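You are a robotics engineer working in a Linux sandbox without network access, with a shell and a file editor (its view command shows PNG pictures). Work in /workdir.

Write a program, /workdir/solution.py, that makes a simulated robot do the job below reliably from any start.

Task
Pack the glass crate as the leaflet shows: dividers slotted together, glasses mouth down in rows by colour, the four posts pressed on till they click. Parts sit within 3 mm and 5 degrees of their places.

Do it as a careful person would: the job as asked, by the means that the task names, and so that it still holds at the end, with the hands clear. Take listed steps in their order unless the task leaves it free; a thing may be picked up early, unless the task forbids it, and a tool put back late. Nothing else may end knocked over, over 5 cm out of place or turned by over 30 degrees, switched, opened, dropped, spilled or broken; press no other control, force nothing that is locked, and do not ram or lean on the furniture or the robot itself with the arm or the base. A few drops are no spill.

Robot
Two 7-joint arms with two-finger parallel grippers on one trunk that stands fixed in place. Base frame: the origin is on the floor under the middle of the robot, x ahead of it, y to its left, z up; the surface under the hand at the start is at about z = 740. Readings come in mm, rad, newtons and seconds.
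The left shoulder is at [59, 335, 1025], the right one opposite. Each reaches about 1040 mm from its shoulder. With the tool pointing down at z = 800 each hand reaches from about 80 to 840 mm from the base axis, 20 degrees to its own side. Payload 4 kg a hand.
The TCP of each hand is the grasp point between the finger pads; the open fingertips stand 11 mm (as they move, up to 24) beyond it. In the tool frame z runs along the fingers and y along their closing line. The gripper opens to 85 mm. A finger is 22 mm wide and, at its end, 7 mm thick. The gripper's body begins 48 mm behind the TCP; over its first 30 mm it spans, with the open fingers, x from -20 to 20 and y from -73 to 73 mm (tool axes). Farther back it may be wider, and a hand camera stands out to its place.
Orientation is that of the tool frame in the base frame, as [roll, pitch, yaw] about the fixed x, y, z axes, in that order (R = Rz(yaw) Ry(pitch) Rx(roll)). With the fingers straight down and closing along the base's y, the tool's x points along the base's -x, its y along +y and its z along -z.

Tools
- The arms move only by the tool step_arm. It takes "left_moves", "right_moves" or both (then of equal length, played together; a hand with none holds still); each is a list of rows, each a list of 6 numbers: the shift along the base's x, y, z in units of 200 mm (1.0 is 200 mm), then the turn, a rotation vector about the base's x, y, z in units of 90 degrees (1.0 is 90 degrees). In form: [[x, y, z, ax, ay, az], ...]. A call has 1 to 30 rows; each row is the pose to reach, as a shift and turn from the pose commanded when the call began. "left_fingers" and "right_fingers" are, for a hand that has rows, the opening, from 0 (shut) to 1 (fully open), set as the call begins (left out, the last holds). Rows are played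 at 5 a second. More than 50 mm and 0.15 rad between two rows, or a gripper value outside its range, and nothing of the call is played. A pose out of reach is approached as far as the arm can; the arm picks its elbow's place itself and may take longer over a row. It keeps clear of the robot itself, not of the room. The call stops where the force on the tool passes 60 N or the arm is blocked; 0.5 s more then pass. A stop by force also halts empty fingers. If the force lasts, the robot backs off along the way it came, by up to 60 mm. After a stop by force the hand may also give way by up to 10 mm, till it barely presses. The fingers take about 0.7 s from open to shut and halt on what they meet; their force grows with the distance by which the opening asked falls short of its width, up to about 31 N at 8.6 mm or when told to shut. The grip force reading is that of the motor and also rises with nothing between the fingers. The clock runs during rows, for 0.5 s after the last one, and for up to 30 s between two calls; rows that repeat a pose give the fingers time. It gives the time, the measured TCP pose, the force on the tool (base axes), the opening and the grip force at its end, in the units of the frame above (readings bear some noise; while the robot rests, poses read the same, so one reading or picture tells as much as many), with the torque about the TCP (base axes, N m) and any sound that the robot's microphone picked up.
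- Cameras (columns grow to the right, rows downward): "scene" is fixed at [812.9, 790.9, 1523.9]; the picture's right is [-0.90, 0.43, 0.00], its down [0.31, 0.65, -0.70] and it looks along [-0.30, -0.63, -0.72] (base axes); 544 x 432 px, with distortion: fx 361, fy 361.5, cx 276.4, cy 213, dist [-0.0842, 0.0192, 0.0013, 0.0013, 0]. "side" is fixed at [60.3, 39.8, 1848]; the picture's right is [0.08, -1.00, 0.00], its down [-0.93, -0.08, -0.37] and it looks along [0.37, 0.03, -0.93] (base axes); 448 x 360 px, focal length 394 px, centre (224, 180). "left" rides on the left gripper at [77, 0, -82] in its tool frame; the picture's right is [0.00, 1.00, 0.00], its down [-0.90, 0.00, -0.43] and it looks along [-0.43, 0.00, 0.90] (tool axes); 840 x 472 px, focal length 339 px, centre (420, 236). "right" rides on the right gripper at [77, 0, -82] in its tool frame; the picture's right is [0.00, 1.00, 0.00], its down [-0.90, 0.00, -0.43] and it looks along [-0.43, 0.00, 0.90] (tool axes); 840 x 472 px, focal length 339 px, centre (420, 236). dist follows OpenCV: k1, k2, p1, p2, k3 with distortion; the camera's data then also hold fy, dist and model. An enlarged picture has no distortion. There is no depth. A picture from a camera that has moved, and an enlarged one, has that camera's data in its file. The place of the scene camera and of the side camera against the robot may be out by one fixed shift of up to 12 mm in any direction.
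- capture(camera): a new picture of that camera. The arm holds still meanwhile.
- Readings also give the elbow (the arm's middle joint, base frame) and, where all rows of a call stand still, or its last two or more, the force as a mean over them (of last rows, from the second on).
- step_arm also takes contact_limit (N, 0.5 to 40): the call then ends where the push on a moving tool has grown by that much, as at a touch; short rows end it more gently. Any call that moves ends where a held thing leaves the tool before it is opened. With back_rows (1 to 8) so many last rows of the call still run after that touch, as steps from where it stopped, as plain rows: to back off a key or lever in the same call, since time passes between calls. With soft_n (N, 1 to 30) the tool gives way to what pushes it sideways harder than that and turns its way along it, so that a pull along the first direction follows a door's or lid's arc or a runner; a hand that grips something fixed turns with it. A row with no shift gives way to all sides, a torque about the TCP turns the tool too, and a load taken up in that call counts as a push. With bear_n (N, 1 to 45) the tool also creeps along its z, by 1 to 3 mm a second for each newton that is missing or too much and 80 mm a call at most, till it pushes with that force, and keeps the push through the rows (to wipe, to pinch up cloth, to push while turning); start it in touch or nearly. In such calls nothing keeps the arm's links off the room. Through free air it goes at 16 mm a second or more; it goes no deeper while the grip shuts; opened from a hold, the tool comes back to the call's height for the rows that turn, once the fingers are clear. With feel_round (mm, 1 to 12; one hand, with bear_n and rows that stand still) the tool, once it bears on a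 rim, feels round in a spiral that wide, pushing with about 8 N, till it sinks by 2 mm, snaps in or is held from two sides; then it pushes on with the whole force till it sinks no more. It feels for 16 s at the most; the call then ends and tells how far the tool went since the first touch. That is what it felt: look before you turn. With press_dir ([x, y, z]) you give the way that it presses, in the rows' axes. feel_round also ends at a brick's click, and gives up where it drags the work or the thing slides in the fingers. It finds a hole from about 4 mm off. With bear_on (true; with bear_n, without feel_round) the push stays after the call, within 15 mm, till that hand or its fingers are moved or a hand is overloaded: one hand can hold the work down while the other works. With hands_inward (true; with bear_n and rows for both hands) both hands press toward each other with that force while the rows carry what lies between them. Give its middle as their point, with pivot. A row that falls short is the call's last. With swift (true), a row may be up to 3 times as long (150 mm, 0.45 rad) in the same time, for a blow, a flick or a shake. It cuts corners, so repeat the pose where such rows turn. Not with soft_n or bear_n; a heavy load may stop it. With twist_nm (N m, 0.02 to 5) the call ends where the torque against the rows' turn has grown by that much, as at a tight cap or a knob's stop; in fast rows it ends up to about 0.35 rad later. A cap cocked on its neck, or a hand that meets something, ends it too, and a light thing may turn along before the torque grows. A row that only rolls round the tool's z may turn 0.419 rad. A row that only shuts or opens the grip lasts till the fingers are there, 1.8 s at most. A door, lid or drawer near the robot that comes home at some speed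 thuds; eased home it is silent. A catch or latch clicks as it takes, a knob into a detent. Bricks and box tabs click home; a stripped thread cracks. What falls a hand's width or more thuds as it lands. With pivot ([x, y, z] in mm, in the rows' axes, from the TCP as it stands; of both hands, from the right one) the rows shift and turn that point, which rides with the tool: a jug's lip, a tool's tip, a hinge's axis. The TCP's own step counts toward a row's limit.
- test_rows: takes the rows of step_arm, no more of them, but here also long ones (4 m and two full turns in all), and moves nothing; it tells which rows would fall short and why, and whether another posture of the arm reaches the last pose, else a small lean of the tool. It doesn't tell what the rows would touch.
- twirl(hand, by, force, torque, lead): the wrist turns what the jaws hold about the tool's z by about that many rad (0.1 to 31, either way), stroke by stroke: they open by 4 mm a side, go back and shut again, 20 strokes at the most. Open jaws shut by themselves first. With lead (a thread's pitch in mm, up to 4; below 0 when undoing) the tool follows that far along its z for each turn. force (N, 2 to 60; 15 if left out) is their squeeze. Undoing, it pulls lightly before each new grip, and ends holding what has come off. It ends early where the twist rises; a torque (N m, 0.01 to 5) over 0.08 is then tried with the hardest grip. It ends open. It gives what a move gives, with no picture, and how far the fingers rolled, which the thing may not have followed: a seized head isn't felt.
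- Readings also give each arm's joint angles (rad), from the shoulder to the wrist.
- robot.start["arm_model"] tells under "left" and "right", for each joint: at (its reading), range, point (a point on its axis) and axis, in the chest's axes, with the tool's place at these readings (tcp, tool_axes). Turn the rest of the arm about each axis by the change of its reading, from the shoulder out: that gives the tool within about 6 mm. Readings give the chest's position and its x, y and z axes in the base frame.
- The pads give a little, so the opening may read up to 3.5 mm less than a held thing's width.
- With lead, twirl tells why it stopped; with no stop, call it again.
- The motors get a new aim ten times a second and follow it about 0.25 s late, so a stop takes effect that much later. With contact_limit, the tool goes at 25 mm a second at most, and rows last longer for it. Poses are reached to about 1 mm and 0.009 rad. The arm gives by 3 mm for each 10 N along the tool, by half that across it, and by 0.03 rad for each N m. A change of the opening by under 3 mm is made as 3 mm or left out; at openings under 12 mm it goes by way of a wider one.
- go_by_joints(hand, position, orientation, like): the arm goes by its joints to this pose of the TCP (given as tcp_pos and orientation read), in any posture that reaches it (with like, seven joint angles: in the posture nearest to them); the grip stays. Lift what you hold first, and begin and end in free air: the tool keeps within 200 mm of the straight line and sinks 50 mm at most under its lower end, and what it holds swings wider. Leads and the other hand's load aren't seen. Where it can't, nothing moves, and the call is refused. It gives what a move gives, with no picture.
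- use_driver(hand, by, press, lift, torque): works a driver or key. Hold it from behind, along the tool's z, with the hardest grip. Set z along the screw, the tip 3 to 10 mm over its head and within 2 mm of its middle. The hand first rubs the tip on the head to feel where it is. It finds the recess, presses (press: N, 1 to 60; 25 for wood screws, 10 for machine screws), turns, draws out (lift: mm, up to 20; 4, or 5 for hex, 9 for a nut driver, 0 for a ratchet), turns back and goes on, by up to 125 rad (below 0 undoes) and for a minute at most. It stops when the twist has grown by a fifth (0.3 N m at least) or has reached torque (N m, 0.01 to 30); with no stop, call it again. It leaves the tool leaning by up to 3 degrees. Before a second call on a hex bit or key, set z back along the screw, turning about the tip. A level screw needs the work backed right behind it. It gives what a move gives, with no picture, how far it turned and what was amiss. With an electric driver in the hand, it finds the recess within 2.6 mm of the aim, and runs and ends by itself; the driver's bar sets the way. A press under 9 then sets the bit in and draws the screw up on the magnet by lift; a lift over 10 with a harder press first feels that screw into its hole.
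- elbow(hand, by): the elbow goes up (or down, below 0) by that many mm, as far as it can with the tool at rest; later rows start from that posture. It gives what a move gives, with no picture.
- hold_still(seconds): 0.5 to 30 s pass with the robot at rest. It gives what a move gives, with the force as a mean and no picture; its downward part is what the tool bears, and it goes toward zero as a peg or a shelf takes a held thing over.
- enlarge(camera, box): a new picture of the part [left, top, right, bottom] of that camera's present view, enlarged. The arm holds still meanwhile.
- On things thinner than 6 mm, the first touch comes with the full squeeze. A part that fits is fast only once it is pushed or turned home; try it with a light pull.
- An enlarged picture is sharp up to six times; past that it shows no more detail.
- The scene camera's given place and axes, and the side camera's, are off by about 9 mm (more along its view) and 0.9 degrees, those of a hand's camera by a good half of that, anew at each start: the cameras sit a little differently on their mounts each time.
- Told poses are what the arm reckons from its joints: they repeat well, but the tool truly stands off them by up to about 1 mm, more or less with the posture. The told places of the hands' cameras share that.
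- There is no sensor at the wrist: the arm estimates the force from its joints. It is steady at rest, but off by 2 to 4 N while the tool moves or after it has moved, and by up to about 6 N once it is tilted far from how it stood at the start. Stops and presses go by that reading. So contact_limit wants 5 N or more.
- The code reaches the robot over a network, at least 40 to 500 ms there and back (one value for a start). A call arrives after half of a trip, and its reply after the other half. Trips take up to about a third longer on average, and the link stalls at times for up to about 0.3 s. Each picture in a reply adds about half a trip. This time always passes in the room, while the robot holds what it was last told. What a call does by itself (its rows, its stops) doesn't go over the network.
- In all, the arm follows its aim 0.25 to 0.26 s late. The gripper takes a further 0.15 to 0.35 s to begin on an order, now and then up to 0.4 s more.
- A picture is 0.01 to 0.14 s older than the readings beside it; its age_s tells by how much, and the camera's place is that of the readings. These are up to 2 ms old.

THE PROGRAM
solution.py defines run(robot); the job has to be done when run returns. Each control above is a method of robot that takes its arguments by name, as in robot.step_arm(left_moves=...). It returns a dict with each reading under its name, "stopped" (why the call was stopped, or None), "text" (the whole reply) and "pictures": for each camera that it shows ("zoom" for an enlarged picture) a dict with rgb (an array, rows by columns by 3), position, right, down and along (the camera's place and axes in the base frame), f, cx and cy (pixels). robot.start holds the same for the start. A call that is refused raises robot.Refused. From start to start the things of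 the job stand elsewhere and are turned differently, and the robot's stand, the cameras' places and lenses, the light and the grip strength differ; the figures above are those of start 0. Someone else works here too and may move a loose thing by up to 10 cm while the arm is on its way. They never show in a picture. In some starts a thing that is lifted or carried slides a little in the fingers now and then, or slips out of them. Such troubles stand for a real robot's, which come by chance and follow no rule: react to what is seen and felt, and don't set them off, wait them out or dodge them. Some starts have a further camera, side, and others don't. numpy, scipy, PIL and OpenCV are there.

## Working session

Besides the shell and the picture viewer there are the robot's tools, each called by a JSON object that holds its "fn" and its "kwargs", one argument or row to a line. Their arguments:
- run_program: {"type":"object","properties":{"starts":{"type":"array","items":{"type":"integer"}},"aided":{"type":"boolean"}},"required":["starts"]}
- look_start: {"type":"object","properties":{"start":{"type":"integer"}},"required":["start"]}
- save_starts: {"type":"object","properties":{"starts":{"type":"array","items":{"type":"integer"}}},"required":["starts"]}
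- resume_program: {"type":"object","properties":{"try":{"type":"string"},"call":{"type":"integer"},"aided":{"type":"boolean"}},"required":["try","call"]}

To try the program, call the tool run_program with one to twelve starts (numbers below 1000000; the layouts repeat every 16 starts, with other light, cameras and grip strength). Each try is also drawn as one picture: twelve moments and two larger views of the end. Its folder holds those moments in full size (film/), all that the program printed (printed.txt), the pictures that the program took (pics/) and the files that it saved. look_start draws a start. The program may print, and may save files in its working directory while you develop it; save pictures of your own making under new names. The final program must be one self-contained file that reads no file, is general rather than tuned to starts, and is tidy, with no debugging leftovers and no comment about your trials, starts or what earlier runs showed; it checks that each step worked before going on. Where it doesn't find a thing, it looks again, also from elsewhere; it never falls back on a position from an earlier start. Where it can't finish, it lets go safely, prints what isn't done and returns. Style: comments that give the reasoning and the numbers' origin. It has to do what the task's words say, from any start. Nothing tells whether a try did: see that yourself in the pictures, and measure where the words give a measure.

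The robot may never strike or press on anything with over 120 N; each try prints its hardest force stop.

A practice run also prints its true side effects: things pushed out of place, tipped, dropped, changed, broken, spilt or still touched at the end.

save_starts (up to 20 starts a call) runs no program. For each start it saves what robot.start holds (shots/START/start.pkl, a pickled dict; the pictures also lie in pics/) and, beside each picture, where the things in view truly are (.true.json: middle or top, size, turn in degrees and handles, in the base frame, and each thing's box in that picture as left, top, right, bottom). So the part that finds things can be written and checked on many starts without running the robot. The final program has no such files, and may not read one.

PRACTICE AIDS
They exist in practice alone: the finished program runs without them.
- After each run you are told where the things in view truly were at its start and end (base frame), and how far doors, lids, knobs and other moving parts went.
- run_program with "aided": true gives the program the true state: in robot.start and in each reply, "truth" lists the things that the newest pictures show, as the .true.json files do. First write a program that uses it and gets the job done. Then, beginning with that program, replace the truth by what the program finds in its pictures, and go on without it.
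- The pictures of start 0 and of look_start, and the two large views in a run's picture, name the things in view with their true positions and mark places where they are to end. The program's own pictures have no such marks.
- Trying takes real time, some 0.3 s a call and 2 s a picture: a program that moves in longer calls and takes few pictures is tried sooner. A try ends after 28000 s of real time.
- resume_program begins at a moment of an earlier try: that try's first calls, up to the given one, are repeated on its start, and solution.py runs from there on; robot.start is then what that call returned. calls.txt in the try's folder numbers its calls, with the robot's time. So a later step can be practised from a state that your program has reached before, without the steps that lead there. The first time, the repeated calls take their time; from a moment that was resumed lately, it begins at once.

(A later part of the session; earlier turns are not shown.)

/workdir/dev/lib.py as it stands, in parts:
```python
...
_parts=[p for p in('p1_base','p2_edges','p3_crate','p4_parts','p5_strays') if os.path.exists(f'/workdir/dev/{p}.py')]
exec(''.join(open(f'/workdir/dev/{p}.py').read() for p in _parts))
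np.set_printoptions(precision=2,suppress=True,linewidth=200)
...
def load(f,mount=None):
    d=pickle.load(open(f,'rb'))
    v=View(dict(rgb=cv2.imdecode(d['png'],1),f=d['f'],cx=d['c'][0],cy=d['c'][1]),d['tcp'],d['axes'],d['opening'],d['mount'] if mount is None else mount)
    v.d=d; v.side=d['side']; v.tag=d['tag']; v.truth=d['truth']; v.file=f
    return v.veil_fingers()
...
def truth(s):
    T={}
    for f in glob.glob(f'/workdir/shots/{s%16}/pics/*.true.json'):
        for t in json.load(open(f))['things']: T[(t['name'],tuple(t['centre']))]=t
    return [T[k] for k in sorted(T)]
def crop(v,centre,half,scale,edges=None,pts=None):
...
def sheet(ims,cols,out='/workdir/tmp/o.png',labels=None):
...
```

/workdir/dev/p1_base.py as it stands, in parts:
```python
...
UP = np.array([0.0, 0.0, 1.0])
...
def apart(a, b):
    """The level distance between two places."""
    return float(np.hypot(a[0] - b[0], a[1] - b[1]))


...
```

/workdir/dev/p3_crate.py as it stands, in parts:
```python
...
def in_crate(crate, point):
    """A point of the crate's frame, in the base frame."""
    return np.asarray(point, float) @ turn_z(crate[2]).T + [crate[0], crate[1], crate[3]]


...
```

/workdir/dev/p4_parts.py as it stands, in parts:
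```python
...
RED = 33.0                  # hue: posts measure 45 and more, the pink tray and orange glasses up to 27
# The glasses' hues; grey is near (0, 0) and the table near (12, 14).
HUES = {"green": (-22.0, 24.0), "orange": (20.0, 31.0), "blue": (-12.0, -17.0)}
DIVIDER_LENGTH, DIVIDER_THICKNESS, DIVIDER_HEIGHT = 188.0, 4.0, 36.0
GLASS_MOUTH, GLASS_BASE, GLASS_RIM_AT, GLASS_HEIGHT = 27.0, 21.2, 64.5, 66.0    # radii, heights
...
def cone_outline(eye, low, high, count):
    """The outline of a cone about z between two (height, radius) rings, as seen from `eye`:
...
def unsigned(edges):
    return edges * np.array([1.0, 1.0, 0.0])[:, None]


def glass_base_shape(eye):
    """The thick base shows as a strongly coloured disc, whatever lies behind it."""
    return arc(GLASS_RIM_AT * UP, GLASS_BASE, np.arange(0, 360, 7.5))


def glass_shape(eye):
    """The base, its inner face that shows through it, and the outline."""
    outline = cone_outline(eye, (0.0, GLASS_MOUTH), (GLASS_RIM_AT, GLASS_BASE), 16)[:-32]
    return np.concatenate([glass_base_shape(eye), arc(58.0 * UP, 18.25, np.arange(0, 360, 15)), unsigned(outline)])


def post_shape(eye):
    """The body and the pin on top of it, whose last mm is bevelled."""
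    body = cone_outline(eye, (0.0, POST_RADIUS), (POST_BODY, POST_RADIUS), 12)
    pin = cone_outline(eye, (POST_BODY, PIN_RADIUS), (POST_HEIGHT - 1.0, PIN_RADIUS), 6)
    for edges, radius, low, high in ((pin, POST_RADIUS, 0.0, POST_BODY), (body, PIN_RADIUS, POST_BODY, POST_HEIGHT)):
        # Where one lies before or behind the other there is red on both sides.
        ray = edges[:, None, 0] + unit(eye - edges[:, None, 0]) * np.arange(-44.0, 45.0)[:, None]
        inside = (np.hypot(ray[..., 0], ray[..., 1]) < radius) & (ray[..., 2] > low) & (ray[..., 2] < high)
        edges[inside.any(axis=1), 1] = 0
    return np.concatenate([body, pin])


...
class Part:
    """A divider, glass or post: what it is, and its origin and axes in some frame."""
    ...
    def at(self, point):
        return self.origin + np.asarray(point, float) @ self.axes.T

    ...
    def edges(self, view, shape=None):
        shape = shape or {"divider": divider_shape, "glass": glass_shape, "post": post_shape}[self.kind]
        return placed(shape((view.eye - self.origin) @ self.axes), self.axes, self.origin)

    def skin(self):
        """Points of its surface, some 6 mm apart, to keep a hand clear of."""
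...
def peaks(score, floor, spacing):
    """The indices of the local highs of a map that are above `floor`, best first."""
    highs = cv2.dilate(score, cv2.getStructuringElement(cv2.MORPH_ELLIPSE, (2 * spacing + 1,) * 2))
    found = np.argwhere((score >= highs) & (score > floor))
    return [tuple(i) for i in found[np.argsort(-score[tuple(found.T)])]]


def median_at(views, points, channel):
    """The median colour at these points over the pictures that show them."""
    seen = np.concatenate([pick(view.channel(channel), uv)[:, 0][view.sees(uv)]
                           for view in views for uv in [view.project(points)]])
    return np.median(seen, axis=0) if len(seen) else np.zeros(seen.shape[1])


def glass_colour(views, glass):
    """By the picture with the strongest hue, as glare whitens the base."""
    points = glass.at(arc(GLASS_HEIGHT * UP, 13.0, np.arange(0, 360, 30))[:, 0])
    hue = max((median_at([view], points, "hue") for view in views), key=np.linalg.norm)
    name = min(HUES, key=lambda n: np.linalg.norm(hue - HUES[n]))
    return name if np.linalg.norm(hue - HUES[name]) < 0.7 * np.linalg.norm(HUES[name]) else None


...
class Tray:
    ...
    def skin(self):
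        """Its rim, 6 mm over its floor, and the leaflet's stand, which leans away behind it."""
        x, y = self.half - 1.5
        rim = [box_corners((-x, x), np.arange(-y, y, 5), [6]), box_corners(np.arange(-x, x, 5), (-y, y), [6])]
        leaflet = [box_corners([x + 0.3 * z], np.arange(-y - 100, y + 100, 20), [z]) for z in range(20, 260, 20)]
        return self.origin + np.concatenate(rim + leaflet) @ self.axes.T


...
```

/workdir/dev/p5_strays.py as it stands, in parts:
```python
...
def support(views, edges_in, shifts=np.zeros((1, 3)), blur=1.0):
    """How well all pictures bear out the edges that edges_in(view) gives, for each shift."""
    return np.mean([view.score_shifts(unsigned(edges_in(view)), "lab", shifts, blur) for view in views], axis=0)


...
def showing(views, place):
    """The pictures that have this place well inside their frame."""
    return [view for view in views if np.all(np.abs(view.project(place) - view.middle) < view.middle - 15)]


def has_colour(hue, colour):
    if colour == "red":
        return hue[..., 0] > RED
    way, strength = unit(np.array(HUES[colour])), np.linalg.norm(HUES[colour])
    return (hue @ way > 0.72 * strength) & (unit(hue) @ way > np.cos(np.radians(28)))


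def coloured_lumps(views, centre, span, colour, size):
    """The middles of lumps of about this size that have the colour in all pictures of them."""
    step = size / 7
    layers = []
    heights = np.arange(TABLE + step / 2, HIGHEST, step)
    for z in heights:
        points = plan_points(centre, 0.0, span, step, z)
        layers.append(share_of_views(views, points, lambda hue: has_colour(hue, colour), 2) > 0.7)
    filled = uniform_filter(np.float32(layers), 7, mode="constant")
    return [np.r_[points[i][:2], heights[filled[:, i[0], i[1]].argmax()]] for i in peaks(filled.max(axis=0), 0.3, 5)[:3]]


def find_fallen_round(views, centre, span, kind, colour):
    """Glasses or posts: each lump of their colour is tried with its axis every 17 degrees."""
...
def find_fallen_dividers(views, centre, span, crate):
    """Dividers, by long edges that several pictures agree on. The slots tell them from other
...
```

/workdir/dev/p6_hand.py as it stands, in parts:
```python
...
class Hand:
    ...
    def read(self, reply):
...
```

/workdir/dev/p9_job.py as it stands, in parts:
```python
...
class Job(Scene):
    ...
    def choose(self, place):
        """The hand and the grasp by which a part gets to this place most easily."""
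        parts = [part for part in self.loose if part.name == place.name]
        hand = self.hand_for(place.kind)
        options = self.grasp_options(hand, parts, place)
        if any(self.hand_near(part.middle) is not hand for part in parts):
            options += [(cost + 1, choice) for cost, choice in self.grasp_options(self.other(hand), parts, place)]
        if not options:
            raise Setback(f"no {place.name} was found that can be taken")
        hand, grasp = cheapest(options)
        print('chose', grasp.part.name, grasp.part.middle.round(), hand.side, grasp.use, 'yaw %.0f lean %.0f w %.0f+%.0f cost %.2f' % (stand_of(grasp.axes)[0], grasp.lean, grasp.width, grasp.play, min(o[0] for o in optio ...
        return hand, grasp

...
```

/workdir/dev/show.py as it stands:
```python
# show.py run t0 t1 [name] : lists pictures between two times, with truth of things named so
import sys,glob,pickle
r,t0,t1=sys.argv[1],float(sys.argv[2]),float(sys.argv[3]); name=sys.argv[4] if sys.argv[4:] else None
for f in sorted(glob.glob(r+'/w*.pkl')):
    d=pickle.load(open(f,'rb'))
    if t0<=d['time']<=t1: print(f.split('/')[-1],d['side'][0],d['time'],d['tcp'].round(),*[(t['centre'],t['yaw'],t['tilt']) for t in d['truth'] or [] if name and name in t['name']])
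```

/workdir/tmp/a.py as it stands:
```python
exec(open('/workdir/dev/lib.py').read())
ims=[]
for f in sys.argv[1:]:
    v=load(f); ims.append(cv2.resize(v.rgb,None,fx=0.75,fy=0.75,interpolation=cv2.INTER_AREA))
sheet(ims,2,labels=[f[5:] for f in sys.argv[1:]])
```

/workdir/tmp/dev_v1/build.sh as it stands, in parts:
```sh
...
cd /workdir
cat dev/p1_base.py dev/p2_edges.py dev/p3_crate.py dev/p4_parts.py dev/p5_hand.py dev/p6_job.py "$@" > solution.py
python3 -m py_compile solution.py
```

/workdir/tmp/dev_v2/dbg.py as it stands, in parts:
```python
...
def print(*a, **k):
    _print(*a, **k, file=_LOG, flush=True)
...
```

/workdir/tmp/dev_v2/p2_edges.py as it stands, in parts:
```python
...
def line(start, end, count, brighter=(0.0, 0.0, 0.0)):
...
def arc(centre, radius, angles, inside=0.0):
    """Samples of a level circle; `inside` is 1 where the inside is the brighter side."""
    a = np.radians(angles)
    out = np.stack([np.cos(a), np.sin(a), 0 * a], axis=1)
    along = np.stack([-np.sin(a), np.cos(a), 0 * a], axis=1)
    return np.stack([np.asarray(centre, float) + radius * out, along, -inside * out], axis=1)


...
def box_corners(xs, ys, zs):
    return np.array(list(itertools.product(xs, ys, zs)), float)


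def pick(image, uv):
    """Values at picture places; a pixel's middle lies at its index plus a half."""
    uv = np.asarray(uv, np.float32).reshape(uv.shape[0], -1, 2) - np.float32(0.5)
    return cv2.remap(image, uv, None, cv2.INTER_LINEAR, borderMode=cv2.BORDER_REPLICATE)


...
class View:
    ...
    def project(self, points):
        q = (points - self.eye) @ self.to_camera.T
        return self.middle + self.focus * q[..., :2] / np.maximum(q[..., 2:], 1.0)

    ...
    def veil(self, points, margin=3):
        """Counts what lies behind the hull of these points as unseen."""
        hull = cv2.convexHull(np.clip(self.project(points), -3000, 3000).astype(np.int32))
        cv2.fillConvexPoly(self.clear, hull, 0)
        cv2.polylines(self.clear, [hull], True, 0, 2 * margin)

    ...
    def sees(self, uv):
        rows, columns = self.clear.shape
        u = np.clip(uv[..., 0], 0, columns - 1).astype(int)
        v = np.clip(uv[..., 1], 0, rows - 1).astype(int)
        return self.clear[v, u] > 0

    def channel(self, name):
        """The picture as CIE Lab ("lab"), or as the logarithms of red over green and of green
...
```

```bash
cd /workdir && python3 dev/show.py runs/015_start9 335 440 "green" | cut -c1-220; python3 tmp/a.py $(python3 dev/show.py runs/015_start9 335 380 | head -4 | awk '{print "runs/015_start9/"$1}') runs/015_start7/w092* runs/015_start7/w094*
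```

```text
w035_survey.pkl r 341.0 [ 502.  -87. 1012.] ([403.0, -173.0, 781.0], -34.0, 0) ([490.0, -363.0, 781.0], -90.0, 0) ([569.0, -268.0, 781.0], 89.0, 0)
w036_survey.pkl r 344.9 [ 694. -250. 1018.] ([403.0, -173.0, 781.0], -34.0, 0) ([490.0, -363.0, 781.0], -90.0, 0) ([569.0, -268.0, 781.0], 89.0, 0)
w037_survey.pkl r 347.5 [ 484. -280. 1020.] ([403.0, -173.0, 781.0], -34.0, 0) ([490.0, -363.0, 781.0], -90.0, 0) ([569.0, -268.0, 781.0], 89.0, 0)
w038_survey.pkl r 351.2 [ 502. -353. 1012.] ([403.0, -173.0, 781.0], -34.0, 0) ([490.0, -363.0, 781.0], -90.0, 0) ([569.0, -268.0, 781.0], 89.0, 0)
w039_take.pkl r 358.3 [ 487. -361.  861.] ([403.0, -173.0, 781.0], -34.0, 0) ([490.0, -363.0, 781.0], -90.0, 0) ([569.0, -268.0, 781.0], 89.0, 0)
w040_views_round.pkl r 379.9 [ 531. -308.  929.] ([403.0, -173.0, 781.0], -34.0, 0) ([532.0, -279.0, 847.0], -90.0, 0) ([569.0, -268.0, 781.0], 89.0, 0)
w041_views_round.pkl r 383.5 [ 512. -341.  930.] ([403.0, -173.0, 781.0], -34.0, 0) ([532.0, -279.0, 847.0], -90.0, 0) ([569.0, -268.0, 781.0], 89.0, 0)
w042_views_round.pkl r 389.5 [ 508. -278.  928.] ([403.0, -173.0, 781.0], -34.0, 0) ([532.0, -279.0, 847.0], -90.0, 0) ([569.0, -268.0, 781.0], 89.0, 0)
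w043_survey.pkl r 394.3 [ 502.  -87. 1013.] ([403.0, -173.0, 781.0], -34.0, 0) ([532.0, -279.0, 847.0], -90.0, 0) ([569.0, -268.0, 781.0], 89.0, 0)
w044_survey.pkl r 398.1 [ 695. -250. 1018.] ([403.0, -173.0, 781.0], -34.0, 0) ([532.0, -279.0, 847.0], -90.0, 0) ([569.0, -268.0, 781.0], 89.0, 0)
w045_survey.pkl r 400.7 [ 483. -280. 1020.] ([403.0, -173.0, 781.0], -34.0, 0) ([532.0, -279.0, 847.0], -90.0, 0) ([569.0, -268.0, 781.0], 89.0, 0)
w046_survey.pkl r 404.5 [ 502. -353. 1012.] ([403.0, -173.0, 781.0], -34.0, 0) ([532.0, -279.0, 847.0], -90.0, 0) ([569.0, -268.0, 781.0], 89.0, 0)
w047_views_round.pkl r 411.1 [548.  45. 929.] ([403.0, -173.0, 781.0], -34.0, 0) ([532.0, -279.0, 847.0], -90.0, 0) ([569.0, -268.0, 781.0], 89.0, 0)
w048_views_round.pkl r 414.7 [550.   7. 929.] ([403.0, -173.0, 781.0], -34.0, 0) ([532.0, -279.0, 847.0], -90.0, 0) ([569.0, -268.0, 781.0], 89.0, 0)
w049_views_round.pkl r 420.7 [512.  57. 930.] ([403.0, -173.0, 781.0], -34.0, 0) ([532.0, -279.0, 847.0], -90.0, 0) ([569.0, -268.0, 781.0], 89.0, 0)
w050_survey.pkl l 428.7 [476. 195. 992.] ([403.0, -173.0, 781.0], -34.0, 0) ([532.0, -279.0, 847.0], -90.0, 0) ([569.0, -268.0, 781.0], 89.0, 0)
w051_survey.pkl l 432.3 [ 496.  340. 1006.] ([403.0, -173.0, 781.0], -34.0, 0) ([532.0, -279.0, 847.0], -90.0, 0) ([569.0, -268.0, 781.0], 89.0, 0)
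w052_survey.pkl l 435.9 [476. 495. 993.] ([403.0, -173.0, 781.0], -34.0, 0) ([532.0, -279.0, 847.0], -90.0, 0) ([569.0, -268.0, 781.0], 89.0, 0)
```

View /workdir/tmp/o.png

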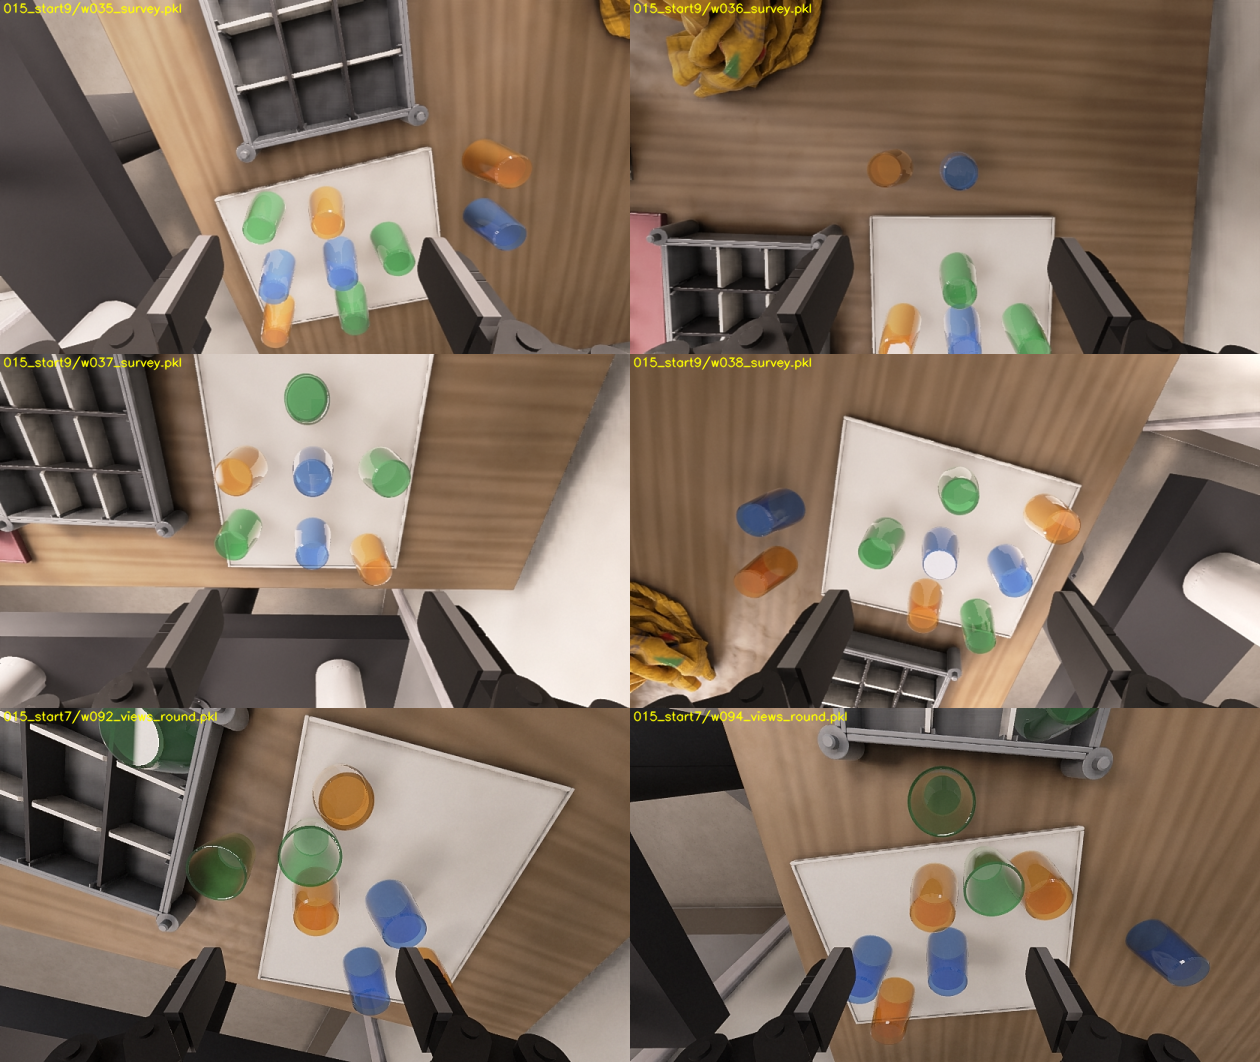

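```bash
cd /workdir && cat dev/t_stray.py | head -50; cat dev/slips.py; ls runs | cut -d_ -f1 | uniq -c | tr '\n' ' '; python3 dev/slips.py runs/01[0-3]_* | cut -c1-200 | head -40; df -h /workdir | tail -1; nproc
```

```text
exec(open('/workdir/dev/lib.py').read())
from multiprocessing import Pool
cv2.setNumThreads(1)
G=pickle.load(open('tmp/drops/G.pkl','rb'))
def one(i):
    global print
    s,fs,t=G[i]; vs=[load(f) for f in fs]; out=[]; print=lambda *a:out.append(' '.join(map(str,a)))
    c=np.mean([v.eye for v in vs],axis=0)[:2]; t0=time.time()
    kind=t['name'].split()[1]; col=t['name'].split()[0].replace('stacking','red')
    C=[x for x in truth(s) if 'crate' in x['name']][0]; C=np.array([*C['centre'][:2],C['yaw'],740.])
    F=find_fallen_dividers(vs,c,330,C) if kind=='divider' else find_fallen_round(vs,c,330,kind,col)
    T=[x for v in vs for x in v.truth if kind in x['name']]
    r=f"{i} {t['name'][:9]} tilt {t['tilt']} {time.time()-t0:.0f}s {''.join(out)}:"
    seen=[]
    for p in sorted(F,key=lambda p:-p.share):
        if any(np.linalg.norm(p.middle-q.middle)<15 for q in seen): continue
        seen.append(p)
        m=p.at((0,0,20.5)) if kind=='post' else p.middle
        x=min(T,key=lambda x:np.linalg.norm(x['centre']-m)); e=np.linalg.norm(x['centre']-m)
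        tag='*' if x['centre']==t['centre'] and e<15 else ('' if e<15 else 'X')
        r+=f" |{tag}{p.colour[0]} {e:.0f}mm {p.lean-x['tilt']:.0f}° {p.share:.2f}/{support(showing(vs,p.middle),p.edges)[0]:.2f}"+('!COL' if kind=='divider' and e<15 and p.colour[0]!=x['name'][0] else '')
    return r
if __name__=='__main__':
    with Pool(os.cpu_count()) as P:
        for r in P.map(one,[i for i,g in enumerate(G) if any(k in g[2]['name'] for k in sys.argv[1:]) and i!=23]): sys.stdout.write(r+'\n')
# for each slip: the pose before and after, and the truth of that kind of part in the next picture
import sys,glob,pickle,re,numpy as np
for r in sys.argv[1:]:
    L=open(r+'/log.txt').read().splitlines()
    D=None
    for i,l in enumerate(L):
        m=re.search(r'\[(left|right) (\d+)\].*held thing left',l)
        if not m: continue
        D=D or [(f,pickle.load(open(f,'rb'))) for f in sorted(glob.glob(r+'/w*.pkl'))]
        t=float(m.group(2)); ch=[x for x in L[:i] if x.startswith('chose')][-1]
        print(r,l.strip()[:60],'|',ch[:60])
        J=[x for x in open(r+'/joints.txt') if abs(float(x.split()[0])-t+1)<3.5 and x.split()[1]==m.group(1)]
        print('    ',[(x.split()[0],x.split(']')[0].split()[-1],x.split()[-1]) for x in J])
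        name=' '.join(ch.split()[1:3]).replace('red post','post')
        before=[d for f,d in D if d['time']<t-0.6][-1]; after=[(f,d) for f,d in D if d['time']>=t-0.6][:4]
        B=[(t['centre'],t['yaw'],t['tilt']) for t in before['truth'] if name in t['name']]
        print('     before',B)
        for f,d in after[:2]: print('     ',f[-16:],[(t['centre'],t['yaw'],t['tilt']) for t in d['truth'] if name in t['name'] and (t['centre'],t['yaw'],t['tilt']) not in B])
      1 002       1 003       1 004       1 005       2 006      12 007       1 008       2 009       4 010       4 011      12 012       6 013       4 014       8 015 runs/011_start16 [left 193] stopped in row 4 (left hand): the held thing left | chose black divider [526. 335. 766.] yaw -95 tilt 0 w 4+20 c
     [('189.9', '792.5', '4.0'), ('191.5', '812.3', '4.0'), ('193.0', '899.9', '0.0'), ('195.2', '930.3', '0.0')]
     before [([583.0, 332.0, 766.0], -94.0, 0), ([528.0, 336.0, 766.0], -94.0, 0)]
      rt16/w018_do.pkl [([495.0, 337.0, 762.0], -77.0, 90)]
      /w019_survey.pkl [([495.0, 337.0, 762.0], -77.0, 90)]
runs/012_start33 [left 128] stopped in row 5 (left hand): the held thing left | chose white divider [418. 232. 766.] yaw 97 tilt 0 w 4+20 co
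     [('124.2', '793.', '4.0'), ('125.6', '812.9', '4.0'), ('127.0', '900.6', '4.0'), ('128.5', '900.2', '0.0'), ('130.2', '930.7', '0.0')]
     before [([418.0, 232.0, 766.0], -83.0, 0), ([414.0, -73.0, 765.0], -1.0, 0)]
      rt33/w015_do.pkl [([357.0, 125.0, 759.0], -98.0, 92)]
      /w016_survey.pkl [([357.0, 125.0, 759.0], -98.0, 92)]
runs/012_start34 [right 551] stopped in row 4 (right hand): the held thing le | chose blue glass [ 565. -227.  781.] yaw 195 tilt 0 w 46+18 
     [('548.2', '811.8', '46.8'), ('549.7', '831.4', '46.8'), ('551.0', '898.6', '28.0'), ('552.4', '899.8', '0.0')]
     before [([465.0, 11.0, 780.0], -68.0, 0), ([565.0, -228.0, 781.0], 23.0, 0), ([863.0, -226.0, 773.0], -130.0, 0)]
      rt34/w055_do.pkl [([601.0, -127.0, 781.0], -64.0, 180)]
runs/012_start35 [right 431] stopped in row 4 (right hand): the held thing le | chose orange glass [ 628. -202.  781.] yaw 195 tilt 0 w 46+1
     [('427.9', '812.1', '45.6'), ('429.4', '832.', '45.6'), ('430.8', '900.7', '35.2'), ('432.3', '900.5', '0.0')]
     before [([433.0, -384.0, 781.0], -88.0, 0), ([516.0, 73.0, 780.0], -43.0, 0), ([628.0, -202.0, 781.0], -88.0, 0)]
      rt35/w040_do.pkl [([629.0, -204.0, 781.0], -92.0, 0)]
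runs/012_start36 [left 171] stopped in row 4 (left hand): the held thing left | chose black divider [626. 365. 765.] yaw -97 tilt 0 w 4+20 c
     [('168.0', '791.9', '24.1'), ('169.6', '792.1', '3.8'), ('171.2', '812.6', '0.0'), ('172.9', '842.8', '0.0')]
     before [([681.0, 363.0, 766.0], -97.0, 0), ([626.0, 369.0, 766.0], -97.0, 0)]
      rt36/w018_do.pkl [([626.0, 370.0, 766.0], -97.0, 0)]
      /w019_survey.pkl [([626.0, 370.0, 766.0], -97.0, 0)]
runs/012_start36 [left 200] stopped in row 4 (left hand): the held thing left | chose black divider [625. 364. 765.] yaw -96 tilt 0 w 4+20 c
     [('196.2', '792.6', '23.4'), ('197.7', '792.5', '3.8'), ('199.1', '812.9', '3.8'), ('200.4', '900.3', '0.0'), ('202.1', '930.5', '0.0')]
     before [([681.0, 363.0, 766.0], -97.0, 0), ([626.0, 370.0, 766.0], -97.0, 0)]
      rt36/w023_do.pkl [([626.0, 369.0, 766.0], -97.0, 0)]
      /w024_survey.pkl [([626.0, 369.0, 766.0], -97.0, 0)]
runs/012_start36 [right 426] stopped in row 4 (right hand): the held thing le | chose orange glass [ 478. -304.  781.] yaw 180 tilt 0 w 46+1
     [('423.3', '811.5', '46.9'), ('424.6', '831.9', '46.9'), ('426.1', '900.2', '30.8'), ('427.3', '900.', '0.0')]
     before [([478.0, -304.0, 781.0], -86.0, 0), ([565.0, -121.0, 781.0], -86.0, 0), ([754.0, -147.0, 773.0], -161.0, 0)]
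      rt36/w047_do.pkl [([478.0, -302.0, 781.0], -84.0, 0)]
/dev/vda        252G  5.7G   76G   7% /
2
```

```bash
cd /workdir && cat > dev/mkfall.py <<'E'
# groups of pictures with fallen things -> tmp/fall.pkl
import glob,pickle,sys,numpy as np,itertools
out=[];seen=set()
for r in sorted(glob.glob('runs/01[4-9]_*')+glob.glob('runs/0[2-9]*')):
    fs=sorted(glob.glob(r+'/w*.pkl')); D=[]
    for f in fs:
        if f.endswith(('survey.pkl','views_round.pkl')):
            d=pickle.load(open(f,'rb')); D.append((f,d['tag'],d['side'],d['truth'],d['tcp'],int(f.split('/w')[1][:3])))
    i=0
    while i<len(D):
        n=3 if D[i][1]=='views_round' or D[i][2]=='left' else 4
        g=D[i:i+n]
        if len(g)<n or any(x[1:3]!=g[0][1:3] for x in g) or g[-1][5]-g[0][5]!=n-1: i+=1; continue
        i+=n
        if not g[0][3]: continue
        T={(t['name'],tuple(t['centre'])):t for x in g for t in x[3]}
        eye=np.mean([x[4] for x in g],axis=0)
        for t in T.values():
            k=t['name'].split()[1]
            odd=(k=='glass' and (t['tilt']>8 or t['centre'][2]>790)) or (k=='divider' and t['centre'][2] not in(765,766) ) or (k=='divider' and t['tilt']>5)
            if odd and np.abs(np.array(t['centre'][:2])-eye[:2]).max()<(260 if g[0][1]=='survey' else 170):
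                key=(r,t['name'],tuple(np.round(np.array(t['centre'])/8)),g[0][1],tuple(np.round(eye[:2]/40)))
                if key not in seen: seen.add(key); out.append((r,[x[0] for x in g],t,list(T.values())))
for s,fs,t in pickle.load(open('tmp/drops/G.pkl','rb')):
    T={(x['name'],tuple(x['centre'])):x for f in fs for x in pickle.load(open(f,'rb'))['truth']}
    out.append((fs[0].rsplit('/',1)[0],fs,t,list(T.values())))
pickle.dump(out,open('tmp/fall.pkl','wb'))
import collections; print(collections.Counter(t['name'] for _,_,t,_ in out))
E
python3 dev/mkfall.py
cat > dev/t_fall.py <<'E'
exec(open('/workdir/dev/lib.py').read())
from multiprocessing import Pool
cv2.setNumThreads(1)
G=pickle.load(open('tmp/fall.pkl','rb'))
def one(i):
    global print
    r,fs,t,T=G[i]; vs=[load(f) for f in fs]; print=lambda *a:None
    t0=time.time(); kind=t['name'].split()[1]; col=t['name'].split()[0].replace('stacking','red')
    survey='survey' in fs[0]
    c=np.mean([v.eye for v in vs],axis=0)[:2] if survey else np.array(t['centre'][:2])+30; span=330 if survey else 170
    C=[x for x in T+truth(int(r.split('start')[1])) if 'crate' in x['name']][0]; C=np.array([*C['centre'][:2],C['yaw'],740.])
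    for v in vs:
        if survey: v.veil(in_crate(C, box_corners((-116, 116), (-116, 116), (0, 50))))
        for x in T:
            if kind=='glass' and x['name']==t['name'] and x['tilt']<8 and x['centre'][2]<790 and x is not t and x['centre']!=t['centre']: v.veil(Part('glass',col,np.array(x['centre'])-33*UP,np.eye(3)).skin())
    F=find_fallen_dividers(vs,c,span,C) if kind=='divider' else find_fallen_round(vs,c,span,kind,col)
    T=[x for x in T if kind in x['name']]
    out=''; seen=[]; hit=False; bad=False
    for p in sorted(F,key=lambda p:-p.share):
        if any(np.linalg.norm(p.middle-q.middle)<15 for q in seen): continue
        seen.append(p)
        m=p.at((0,0,20.5)) if kind=='post' else p.middle
        x=min(T,key=lambda x:np.linalg.norm(x['centre']-m)); e=np.linalg.norm(x['centre']-m)
        ok=e<8 and (abs(p.lean-x['tilt'])<15) and (kind=='post' or p.colour[0]==x['name'][0])
        me=x['centre']==t['centre']; hit|=ok and me; bad|=not ok
        if me or not ok: out+=f" |{'*' if me else ''}{'' if ok else 'X'}{p.colour[0]} {e:.0f}mm {p.lean-x['tilt']:.0f}° {p.share:.2f}/{support(showing(vs,p.middle),p.edges)[0]:.2f}"
    return hit,bad,f"{i} {r[5:]} {fs[0].split('/')[-1][:9]} {t['name'][:9]} {t['centre']} tilt {t['tilt']} n{len(showing(vs,np.array(t['centre'])))} {time.time()-t0:.0f}s"+out
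if __name__=='__main__':
    with Pool(os.cpu_count()) as P: R=P.map(one,[i for i,g in enumerate(G) if any(k in g[2]['name'] for k in sys.argv[1:]) or str(i) in sys.argv[1:]],1)
    for h,b,s in R:
        if not h or b or os.environ.get('ALL'): sys.stdout.write(s+'\n')
    sys.stdout.write(f'{sum(r[0] for r in R)} of {len(R)} found, {sum(r[1] for r in R)} with false\n')
E
time python3 dev/t_fall.py glass
```

```text
Counter({'white divider': 47, 'green glass': 46, 'black divider': 35, 'orange glass': 11, 'stacking post': 6, 'blue glass': 6})
24 014_start3 w061_surv green gla [521.0, -53.0, 792.0] tilt 55 n4 0s
33 015_start10 w068_surv green gla [540.0, -52.0, 765.0] tilt 96 n4 5s
43 015_start11 w075_view green gla [462.0, -28.0, 773.0] tilt 180 n3 0s
44 015_start11 w078_surv green gla [462.0, -28.0, 773.0] tilt 180 n3 2s
45 015_start11 w082_view green gla [462.0, -28.0, 773.0] tilt 180 n3 2s
75 015_start6 w128_surv green gla [393.0, -188.0, 779.0] tilt 16 n3 2s
84 015_start7 w078_view green gla [583.0, -57.0, 773.0] tilt 180 n3 0s
85 015_start7 w081_surv green gla [583.0, -57.0, 773.0] tilt 180 n4 0s
87 015_start7 w092_view green gla [628.0, -130.0, 781.0] tilt 180 n3 0s
88 015_start7 w092_view green gla [583.0, -57.0, 773.0] tilt 180 n3 0s
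89 015_start7 w095_surv green gla [628.0, -130.0, 781.0] tilt 180 n3 0s
90 015_start7 w099_view green gla [583.0, -57.0, 773.0] tilt 180 n1 0s
97 015_start9 w040_view green gla [532.0, -279.0, 847.0] tilt 0 n3 0s
99 015_start9 w057_view green gla [581.0, -124.0, 771.0] tilt 111 n2 1s |*Xg 6mm -49° 0.58/0.64
102 015_start9 w064_view green gla [581.0, -124.0, 771.0] tilt 111 n3 2s
104 015_start9 w081_view green gla [580.0, -124.0, 771.0] tilt 111 n3 2s
109 013_start0 w038_arou green gla [464.0, -284.0, 781.0] tilt 0 n3 0s
117 013_start1 w038_arou green gla [488.0, -355.0, 781.0] tilt 0 n3 0s
128 013_start2 w052_arou orange gl [-57.0, -326.0, 25.0] tilt 96 n3 0s
147 013_start5 w038_arou green gla [557.0, -194.0, 781.0] tilt 0 n3 0s
43 of 63 found, 1 with false
real	1m18.194s
user	2m31.087s
sys	0m1.273s
```

```bash
cd /workdir && cat > tmp/b.py <<'E'
exec(open('/workdir/dev/lib.py').read())
import random; random.seed(1)
fs=[f for f in glob.glob('runs/01[2-5]_*/w*.pkl') if f.endswith(('survey.pkl','round.pkl'))]; random.shuffle(fs)
H={k:[] for k in ('green','orange','blue','bg')}
for f in fs[:260]:
    v=load(f)
    if not v.truth: continue
    m=np.zeros(v.clear.shape,np.uint8); hue=v.channel('hue')
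    for t in v.truth:
        if 'glass' in t['name'] and 'crate' not in t['name']:
            c=np.array(t['centre'],float); uv=v.project(c); r=v.focus/np.linalg.norm(c-v.eye)
            if np.abs(uv).max()>2000: continue
            cv2.circle(m,tuple(uv.astype(int)),int(50*r),1,-1)
            p=uv+np.random.uniform(-14,14,(60,2))*r
            p=p[v.sees(p)]
            if len(p): H[t['name'].split()[0]].append(pick(hue,p)[:,0])
    P=np.c_[np.random.uniform(300,850,400),np.random.uniform(-500,600,400),np.full(400,745.)]; p=v.project(P); p=p[v.sees(p)]
    p=p[m[p[:,1].astype(int),p[:,0].astype(int)]==0]
    if len(p): H['bg'].append(pick(hue,p)[:,0])
ims=[]
for k,h in H.items():
    h=np.concatenate(h); g,_,_=np.histogram2d(-h[:,1],h[:,0],bins=100,range=[[-60,40],[-50,50]])
    im=np.uint8(np.clip(np.log1p(g)*55,0,255)); im=cv2.cvtColor(cv2.resize(im,None,fx=3,fy=3,interpolation=0),cv2.COLOR_GRAY2RGB)
    for a in range(-40,60,20):
        cv2.line(im,((a+50)*3,0),((a+50)*3,300),(255,0,0) if a==0 else (0,80,80)); cv2.line(im,(0,(60-a)*3),(300,(60-a)*3),(255,0,0) if a==0 else (0,80,80))
    ims.append(im)
sheet(ims,4,labels=list(H))
E
python3 tmp/b.py
```

```text
(no output)
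```

View /workdir/tmp/o.png

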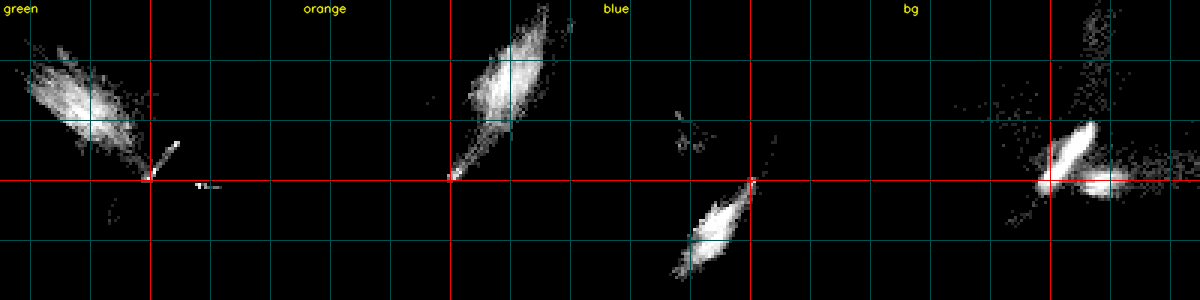

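```bash
cd /workdir && python3 - <<'E'
import re
p='dev/p5_strays.py'; s=open(p).read()
old=s[s.index('def has_colour'):s.index('def coloured_lumps')]
new='''def has_colour(hue, colour):
    """What lies behind a glass tints it; all that, in light and shade, lies between grey and the table's hue."""
    if colour == "red":
        return hue[..., 0] > RED
    plain = np.clip(hue @ TABLE_HUE / (TABLE_HUE @ TABLE_HUE), 0, 1)[..., None] * TABLE_HUE
    return ((np.linalg.norm(hue - HUES[colour], axis=-1) < 0.78 * np.linalg.norm(HUES[colour]))
            & (np.linalg.norm(hue - plain, axis=-1) > 7))


'''
s=s.replace(old,new); open(p,'w').write(s)
p='dev/p4_parts.py'; s=open(p).read()
s=s.replace('''# The glasses' hues; grey is near (0, 0) and the table near (12, 14).
''','''TABLE_HUE = np.array([13.0, 16.0])          # grey is near (0, 0)
''')
open(p,'w').write(s)
E
sed -i "s/^for s,fs,t in pickle.load(open('tmp\/drops\/G.pkl','rb')):/for s,fs,t in pickle.load(open('tmp\/drops\/G.pkl','rb')):\n    if t['centre'][2]<700 or ('glass' in t['name'] and t['tilt']<8): continue/" dev/mkfall.py; python3 dev/mkfall.py; python3 dev/t_fall.py glass
```

```text
Counter({'white divider': 47, 'green glass': 41, 'black divider': 35, 'stacking post': 6, 'orange glass': 5, 'blue glass': 5})
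24 014_start3 w061_surv green gla [521.0, -53.0, 792.0] tilt 55 n4 0s
33 015_start10 w068_surv green gla [540.0, -52.0, 765.0] tilt 96 n4 5s
45 015_start11 w082_view green gla [462.0, -28.0, 773.0] tilt 180 n3 2s
75 015_start6 w128_surv green gla [393.0, -188.0, 779.0] tilt 16 n3 4s
87 015_start7 w092_view green gla [628.0, -130.0, 781.0] tilt 180 n3 4s
89 015_start7 w095_surv green gla [628.0, -130.0, 781.0] tilt 180 n3 5s
90 015_start7 w099_view green gla [583.0, -57.0, 773.0] tilt 180 n1 0s
99 015_start9 w057_view green gla [581.0, -124.0, 771.0] tilt 111 n2 1s |*Xg 6mm -49° 0.58/0.64
102 015_start9 w064_view green gla [581.0, -124.0, 771.0] tilt 111 n3 2s
104 015_start9 w081_view green gla [580.0, -124.0, 771.0] tilt 111 n3 2s
41 of 51 found, 1 with false
```

```bash
cd /workdir && cat > tmp/c.py <<'E'
exec(open('/workdir/dev/lib.py').read().replace("exec(''.join(open(f'/workdir/dev/{p}.py').read() for p in _parts))","exec(''.join(open(f'/workdir/dev/{p}.py').read() for p in _parts).replace('(1.15 if kind','(0.5 if kind'))"))
G=pickle.load(open('tmp/fall.pkl','rb')); ims=[]; lab=[]
for i in map(int,sys.argv[1:]):
    r,fs,t,T=G[i]; vs=[load(f) for f in fs]; c=np.array(t['centre'],float); col=t['name'].split()[0]
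    F=find_fallen_round(vs,c[:2],50,'glass',col); near=showing(vs,c)
    p=min(F,key=lambda p:np.linalg.norm(p.middle-c)) if F else None
    if p: print(i,t['centre'],t['tilt'],p.middle-c,'lean %.0f'%p.lean,'%.2f %.2f'%(p.share,support(near,p.edges)[0]))
    for v in (near+near+near)[:3]:
        e=p.edges(v) if p else None
        ims.append(crop(v,c,60,1.7,None if e is None else e[e[:,1].any(axis=1)])); lab.append(i)
sheet(ims,6,labels=lab)
E
python3 tmp/c.py 24 33 45 75 87 89 102 104
```

```text
24 [521.0, -53.0, 792.0] 55 [-0.65  0.29  0.07] lean 54 0.79 0.60
33 [540.0, -52.0, 765.0] 96 [-0.53 -1.57 -0.14] lean 96 0.62 0.57
45 [462.0, -28.0, 773.0] 180 [-0.27  0.51  0.36] lean 179 0.57 0.58
75 [393.0, -188.0, 779.0] 16 [ 0.03  0.48 -0.22] lean 15 0.81 0.77
87 [628.0, -130.0, 781.0] 180 [ 0.78  0.25 -0.63] lean 179 0.63 0.67
89 [628.0, -130.0, 781.0] 180 [ 0.02 -0.86 -1.47] lean 179 0.65 0.50
102 [581.0, -124.0, 771.0] 111 [-0.1   0.87  0.65] lean 119 0.50 0.59
104 [580.0, -124.0, 771.0] 111 [0.44 0.76 0.43] lean 119 0.49 0.60
```

View /workdir/tmp/o.png

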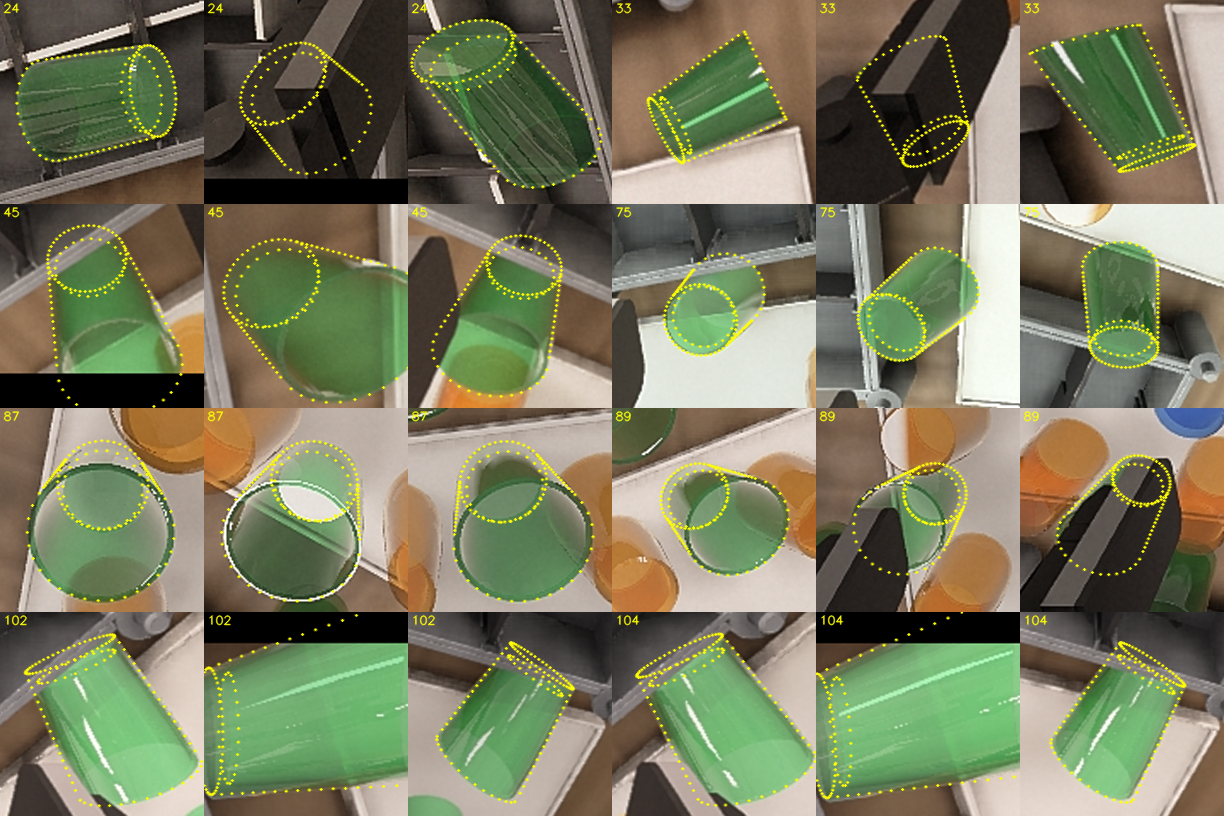

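```bash
cd /workdir && python3 - <<'E'
p='dev/p4_parts.py'; s=open(p).read()
old=s[s.index('def glass_shape'):s.index('def post_shape')]
new='''def glass_shape(eye):
    """The outline. From above the whole base shows, with its inner face; from below the whole mouth."""
    outline = unsigned(cone_outline(eye, (0.0, GLASS_MOUTH), (GLASS_RIM_AT, GLASS_BASE), 16)[:-32])
    base, inner = glass_base_shape(eye), arc(58.0 * UP, 18.25, np.arange(0, 360, 15))
    if eye[2] < GLASS_HEIGHT:
        base[base[:, 0, :2] @ eye[:2] < 0, 1] = inner[:, 1] = 0
    if eye[2] < 0:
        outline[-32:] = arc(0 * UP, GLASS_MOUTH, np.linspace(0, 360, 32, endpoint=False))
    return np.concatenate([base, inner, outline])


'''
s=s.replace(old,new); open(p,'w').write(s)
p='dev/p5_strays.py'; s=open(p).read()
s=s.replace("peaks(filled.max(axis=0), 0.3, 5)[:3]]","peaks(filled.max(axis=0), 0.25, 4)[:4]]")
open(p,'w').write(s)
E
ALL=1 python3 dev/t_fall.py glass | awk '{$2="";$3="";$5="";print}' | cut -c1-130
```

```text
4   green  [563.0, -238.0, 772.0] tilt 96 n3 2s |*g 1mm -1° 0.70/0.79
5   green  [563.0, -238.0, 772.0] tilt 96 n4 5s |*g 1mm 0° 0.80/0.81
6   green  [563.0, -238.0, 773.0] tilt 96 n4 2s |*g 2mm 0° 0.84/0.81
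11   green  [469.0, -237.0, 781.0] tilt 142 n3 2s |*g 1mm -1° 0.83/0.75
12   green  [469.0, -237.0, 781.0] tilt 142 n4 2s |*g 2mm 0° 0.81/0.45
18   green  [593.0, -187.0, 773.0] tilt 96 n3 2s |*g 2mm 0° 0.64/0.80
19   green  [593.0, -187.0, 773.0] tilt 96 n4 3s |*g 1mm 1° 0.66/0.71
20   green  [593.0, -187.0, 773.0] tilt 96 n3 2s |*g 2mm 1° 0.63/0.76
23   green  [521.0, -53.0, 792.0] tilt 55 n3 3s |*g 0mm -1° 0.77/0.75
24   green  [521.0, -53.0, 792.0] tilt 55 n4 0s
31   green  [740.0, -166.0, 765.0] tilt 96 n3 2s |*g 1mm 1° 0.88/0.78
32   green  [740.0, -166.0, 765.0] tilt 96 n3 2s |*g 1mm -0° 0.76/0.78
33   green  [540.0, -52.0, 765.0] tilt 96 n4 4s |*g 1mm 2° 0.72/0.62
41   green  [707.0, -213.0, 765.0] tilt 96 n2 1s |*g 1mm 4° 0.62/0.57
42   green  [707.0, -213.0, 765.0] tilt 96 n3 2s |*g 0mm -1° 0.86/0.75
43   green  [462.0, -28.0, 773.0] tilt 180 n3 2s |*g 0mm -0° 0.85/0.72
44   green  [462.0, -28.0, 773.0] tilt 180 n3 4s
45   green  [462.0, -28.0, 773.0] tilt 180 n3 2s |*g 1mm -0° 0.73/0.63
59   green  [359.0, -457.0, 765.0] tilt 96 n3 2s |*g 2mm 2° 0.76/0.55
72   green  [444.0, -427.0, 773.0] tilt 96 n3 2s |*g 1mm 0° 0.78/0.83
73   green  [444.0, -427.0, 773.0] tilt 96 n3 2s |*g 1mm 0° 0.82/0.76
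74   green  [393.0, -188.0, 779.0] tilt 16 n3 2s |*g 1mm -1° 0.83/0.77
75   green  [393.0, -188.0, 779.0] tilt 16 n3 4s
76   green  [443.0, -427.0, 773.0] tilt 96 n3 4s |*g 1mm 0° 0.83/0.76
84   green  [583.0, -57.0, 773.0] tilt 180 n3 2s |*g 1mm -0° 0.84/0.75
85   green  [583.0, -57.0, 773.0] tilt 180 n4 3s |*g 1mm -1° 0.75/0.45
86   green  [583.0, -57.0, 773.0] tilt 180 n2 2s |*g 1mm -0° 0.85/0.59
87   green  [628.0, -130.0, 781.0] tilt 180 n3 4s |*g 2mm -4° 0.67/0.71
88   green  [583.0, -57.0, 773.0] tilt 180 n3 4s |*g 1mm -0° 0.79/0.70
89   green  [628.0, -130.0, 781.0] tilt 180 n3 5s |*g 1mm -0° 0.69/0.53
90   green  [583.0, -57.0, 773.0] tilt 180 n1 0s
93   green  [633.0, -232.0, 773.0] tilt 96 n3 2s |*g 1mm 3° 0.72/0.83
94   green  [633.0, -232.0, 773.0] tilt 96 n3 4s |*g 2mm 5° 0.73/0.70
97   green  [532.0, -279.0, 847.0] tilt 0 n3 2s |*g 1mm 0° 0.82/0.68
98   green  [532.0, -279.0, 847.0] tilt 0 n4 3s |*g 2mm 0° 0.72/0.60
99   green  [581.0, -124.0, 771.0] tilt 111 n2 1s |*g 1mm 0° 0.67/0.67
100   green  [581.0, -124.0, 771.0] tilt 111 n4 5s
101   green  [540.0, -341.0, 773.0] tilt 96 n4 5s |*g 2mm 1° 0.68/0.78
102   green  [581.0, -124.0, 771.0] tilt 111 n3 2s
103   green  [580.0, -124.0, 771.0] tilt 111 n4 7s
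104   green  [580.0, -124.0, 771.0] tilt 111 n3 2s |*g 1mm 9° 0.55/0.62
109   orange  [413.0, -144.0, 773.0] tilt 96 n3 2s |*o 1mm 0° 0.87/0.85
110   blue  [480.0, 16.0, 771.0] tilt 96 n3 2s |*b 1mm -0° 0.75/0.75
115   orange  [569.0, -266.0, 765.0] tilt 96 n3 2s |*o 2mm 0° 0.89/0.77
116   blue  [474.0, -176.0, 788.0] tilt 53 n3 2s |*b 1mm 3° 0.68/0.74
121   orange  [629.0, -150.0, 773.0] tilt 96 n3 2s |*o 1mm 1° 0.70/0.84
122   blue  [585.0, -3.0, 772.0] tilt 96 n3 2s |*b 1mm 3° 0.76/0.76
127   orange  [528.0, -222.0, 773.0] tilt 96 n3 2s |*o 1mm 0° 0.88/0.86
128   blue  [551.0, 14.0, 771.0] tilt 96 n3 4s |*b 1mm 0° 0.69/0.76
137   orange  [447.0, -105.0, 773.0] tilt 96 n3 2s |*o 2mm 0° 0.70/0.84
138   blue  [479.0, 65.0, 772.0] tilt 96 n3 2s |*b 1mm 0° 0.72/0.77
44   found,  with false
```

```bash
cd /workdir && cat > tmp/d.py <<'E'
exec(open('/workdir/dev/lib.py').read())
import collections
from multiprocessing import Pool
def one(f):
    d=pickle.load(open(f,'rb'))
    if not d['truth']: return
    T=[t for t in d['truth'] if t['name'].endswith('glass') and t['tilt']<8 and apart(t['centre'],d['tcp'])<(40 if 'take' in f else 25)]
    if 'take' not in f: T=[t for t in T if t['centre'][2]>815]
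    if not T or d['opening']<40: return
    v=load(f); t=T[0]; g=Part('glass',None,np.array(t['centre'])-33*UP,np.eye(3))
    pts=g.at(arc(GLASS_HEIGHT * UP, 13.0, np.arange(0, 360, 30))[:, 0])
    return f,'take' in f,t['name'].split()[0],glass_colour([v],g),median_at([v],pts,'hue')
if __name__=='__main__':
    fs=[f for f in glob.glob('runs/01[0-5]_*/w*.pkl') if f.endswith(('take.pkl','aim.pkl','in_hand.pkl'))]
    with Pool(2) as P: R=[r for r in P.map(one,fs) if r]
    print(collections.Counter(r[1:4] for r in R))
    for r in R:
        if r[2]!=r[3]: print(r)
E
python3 tmp/d.py | cut -c1-400 | head -30
```

```text
Counter({(True, 'green', 'green'): 96, (False, 'green', 'green'): 77, (True, 'orange', 'orange'): 51, (True, 'blue', 'blue'): 41, (False, 'orange', 'orange'): 37, (False, 'blue', 'blue'): 36, (True, 'blue', None): 1})
('runs/015_start9/w053_take.pkl', True, 'blue', None, array([-19.24,  -3.29], dtype=float32))
```

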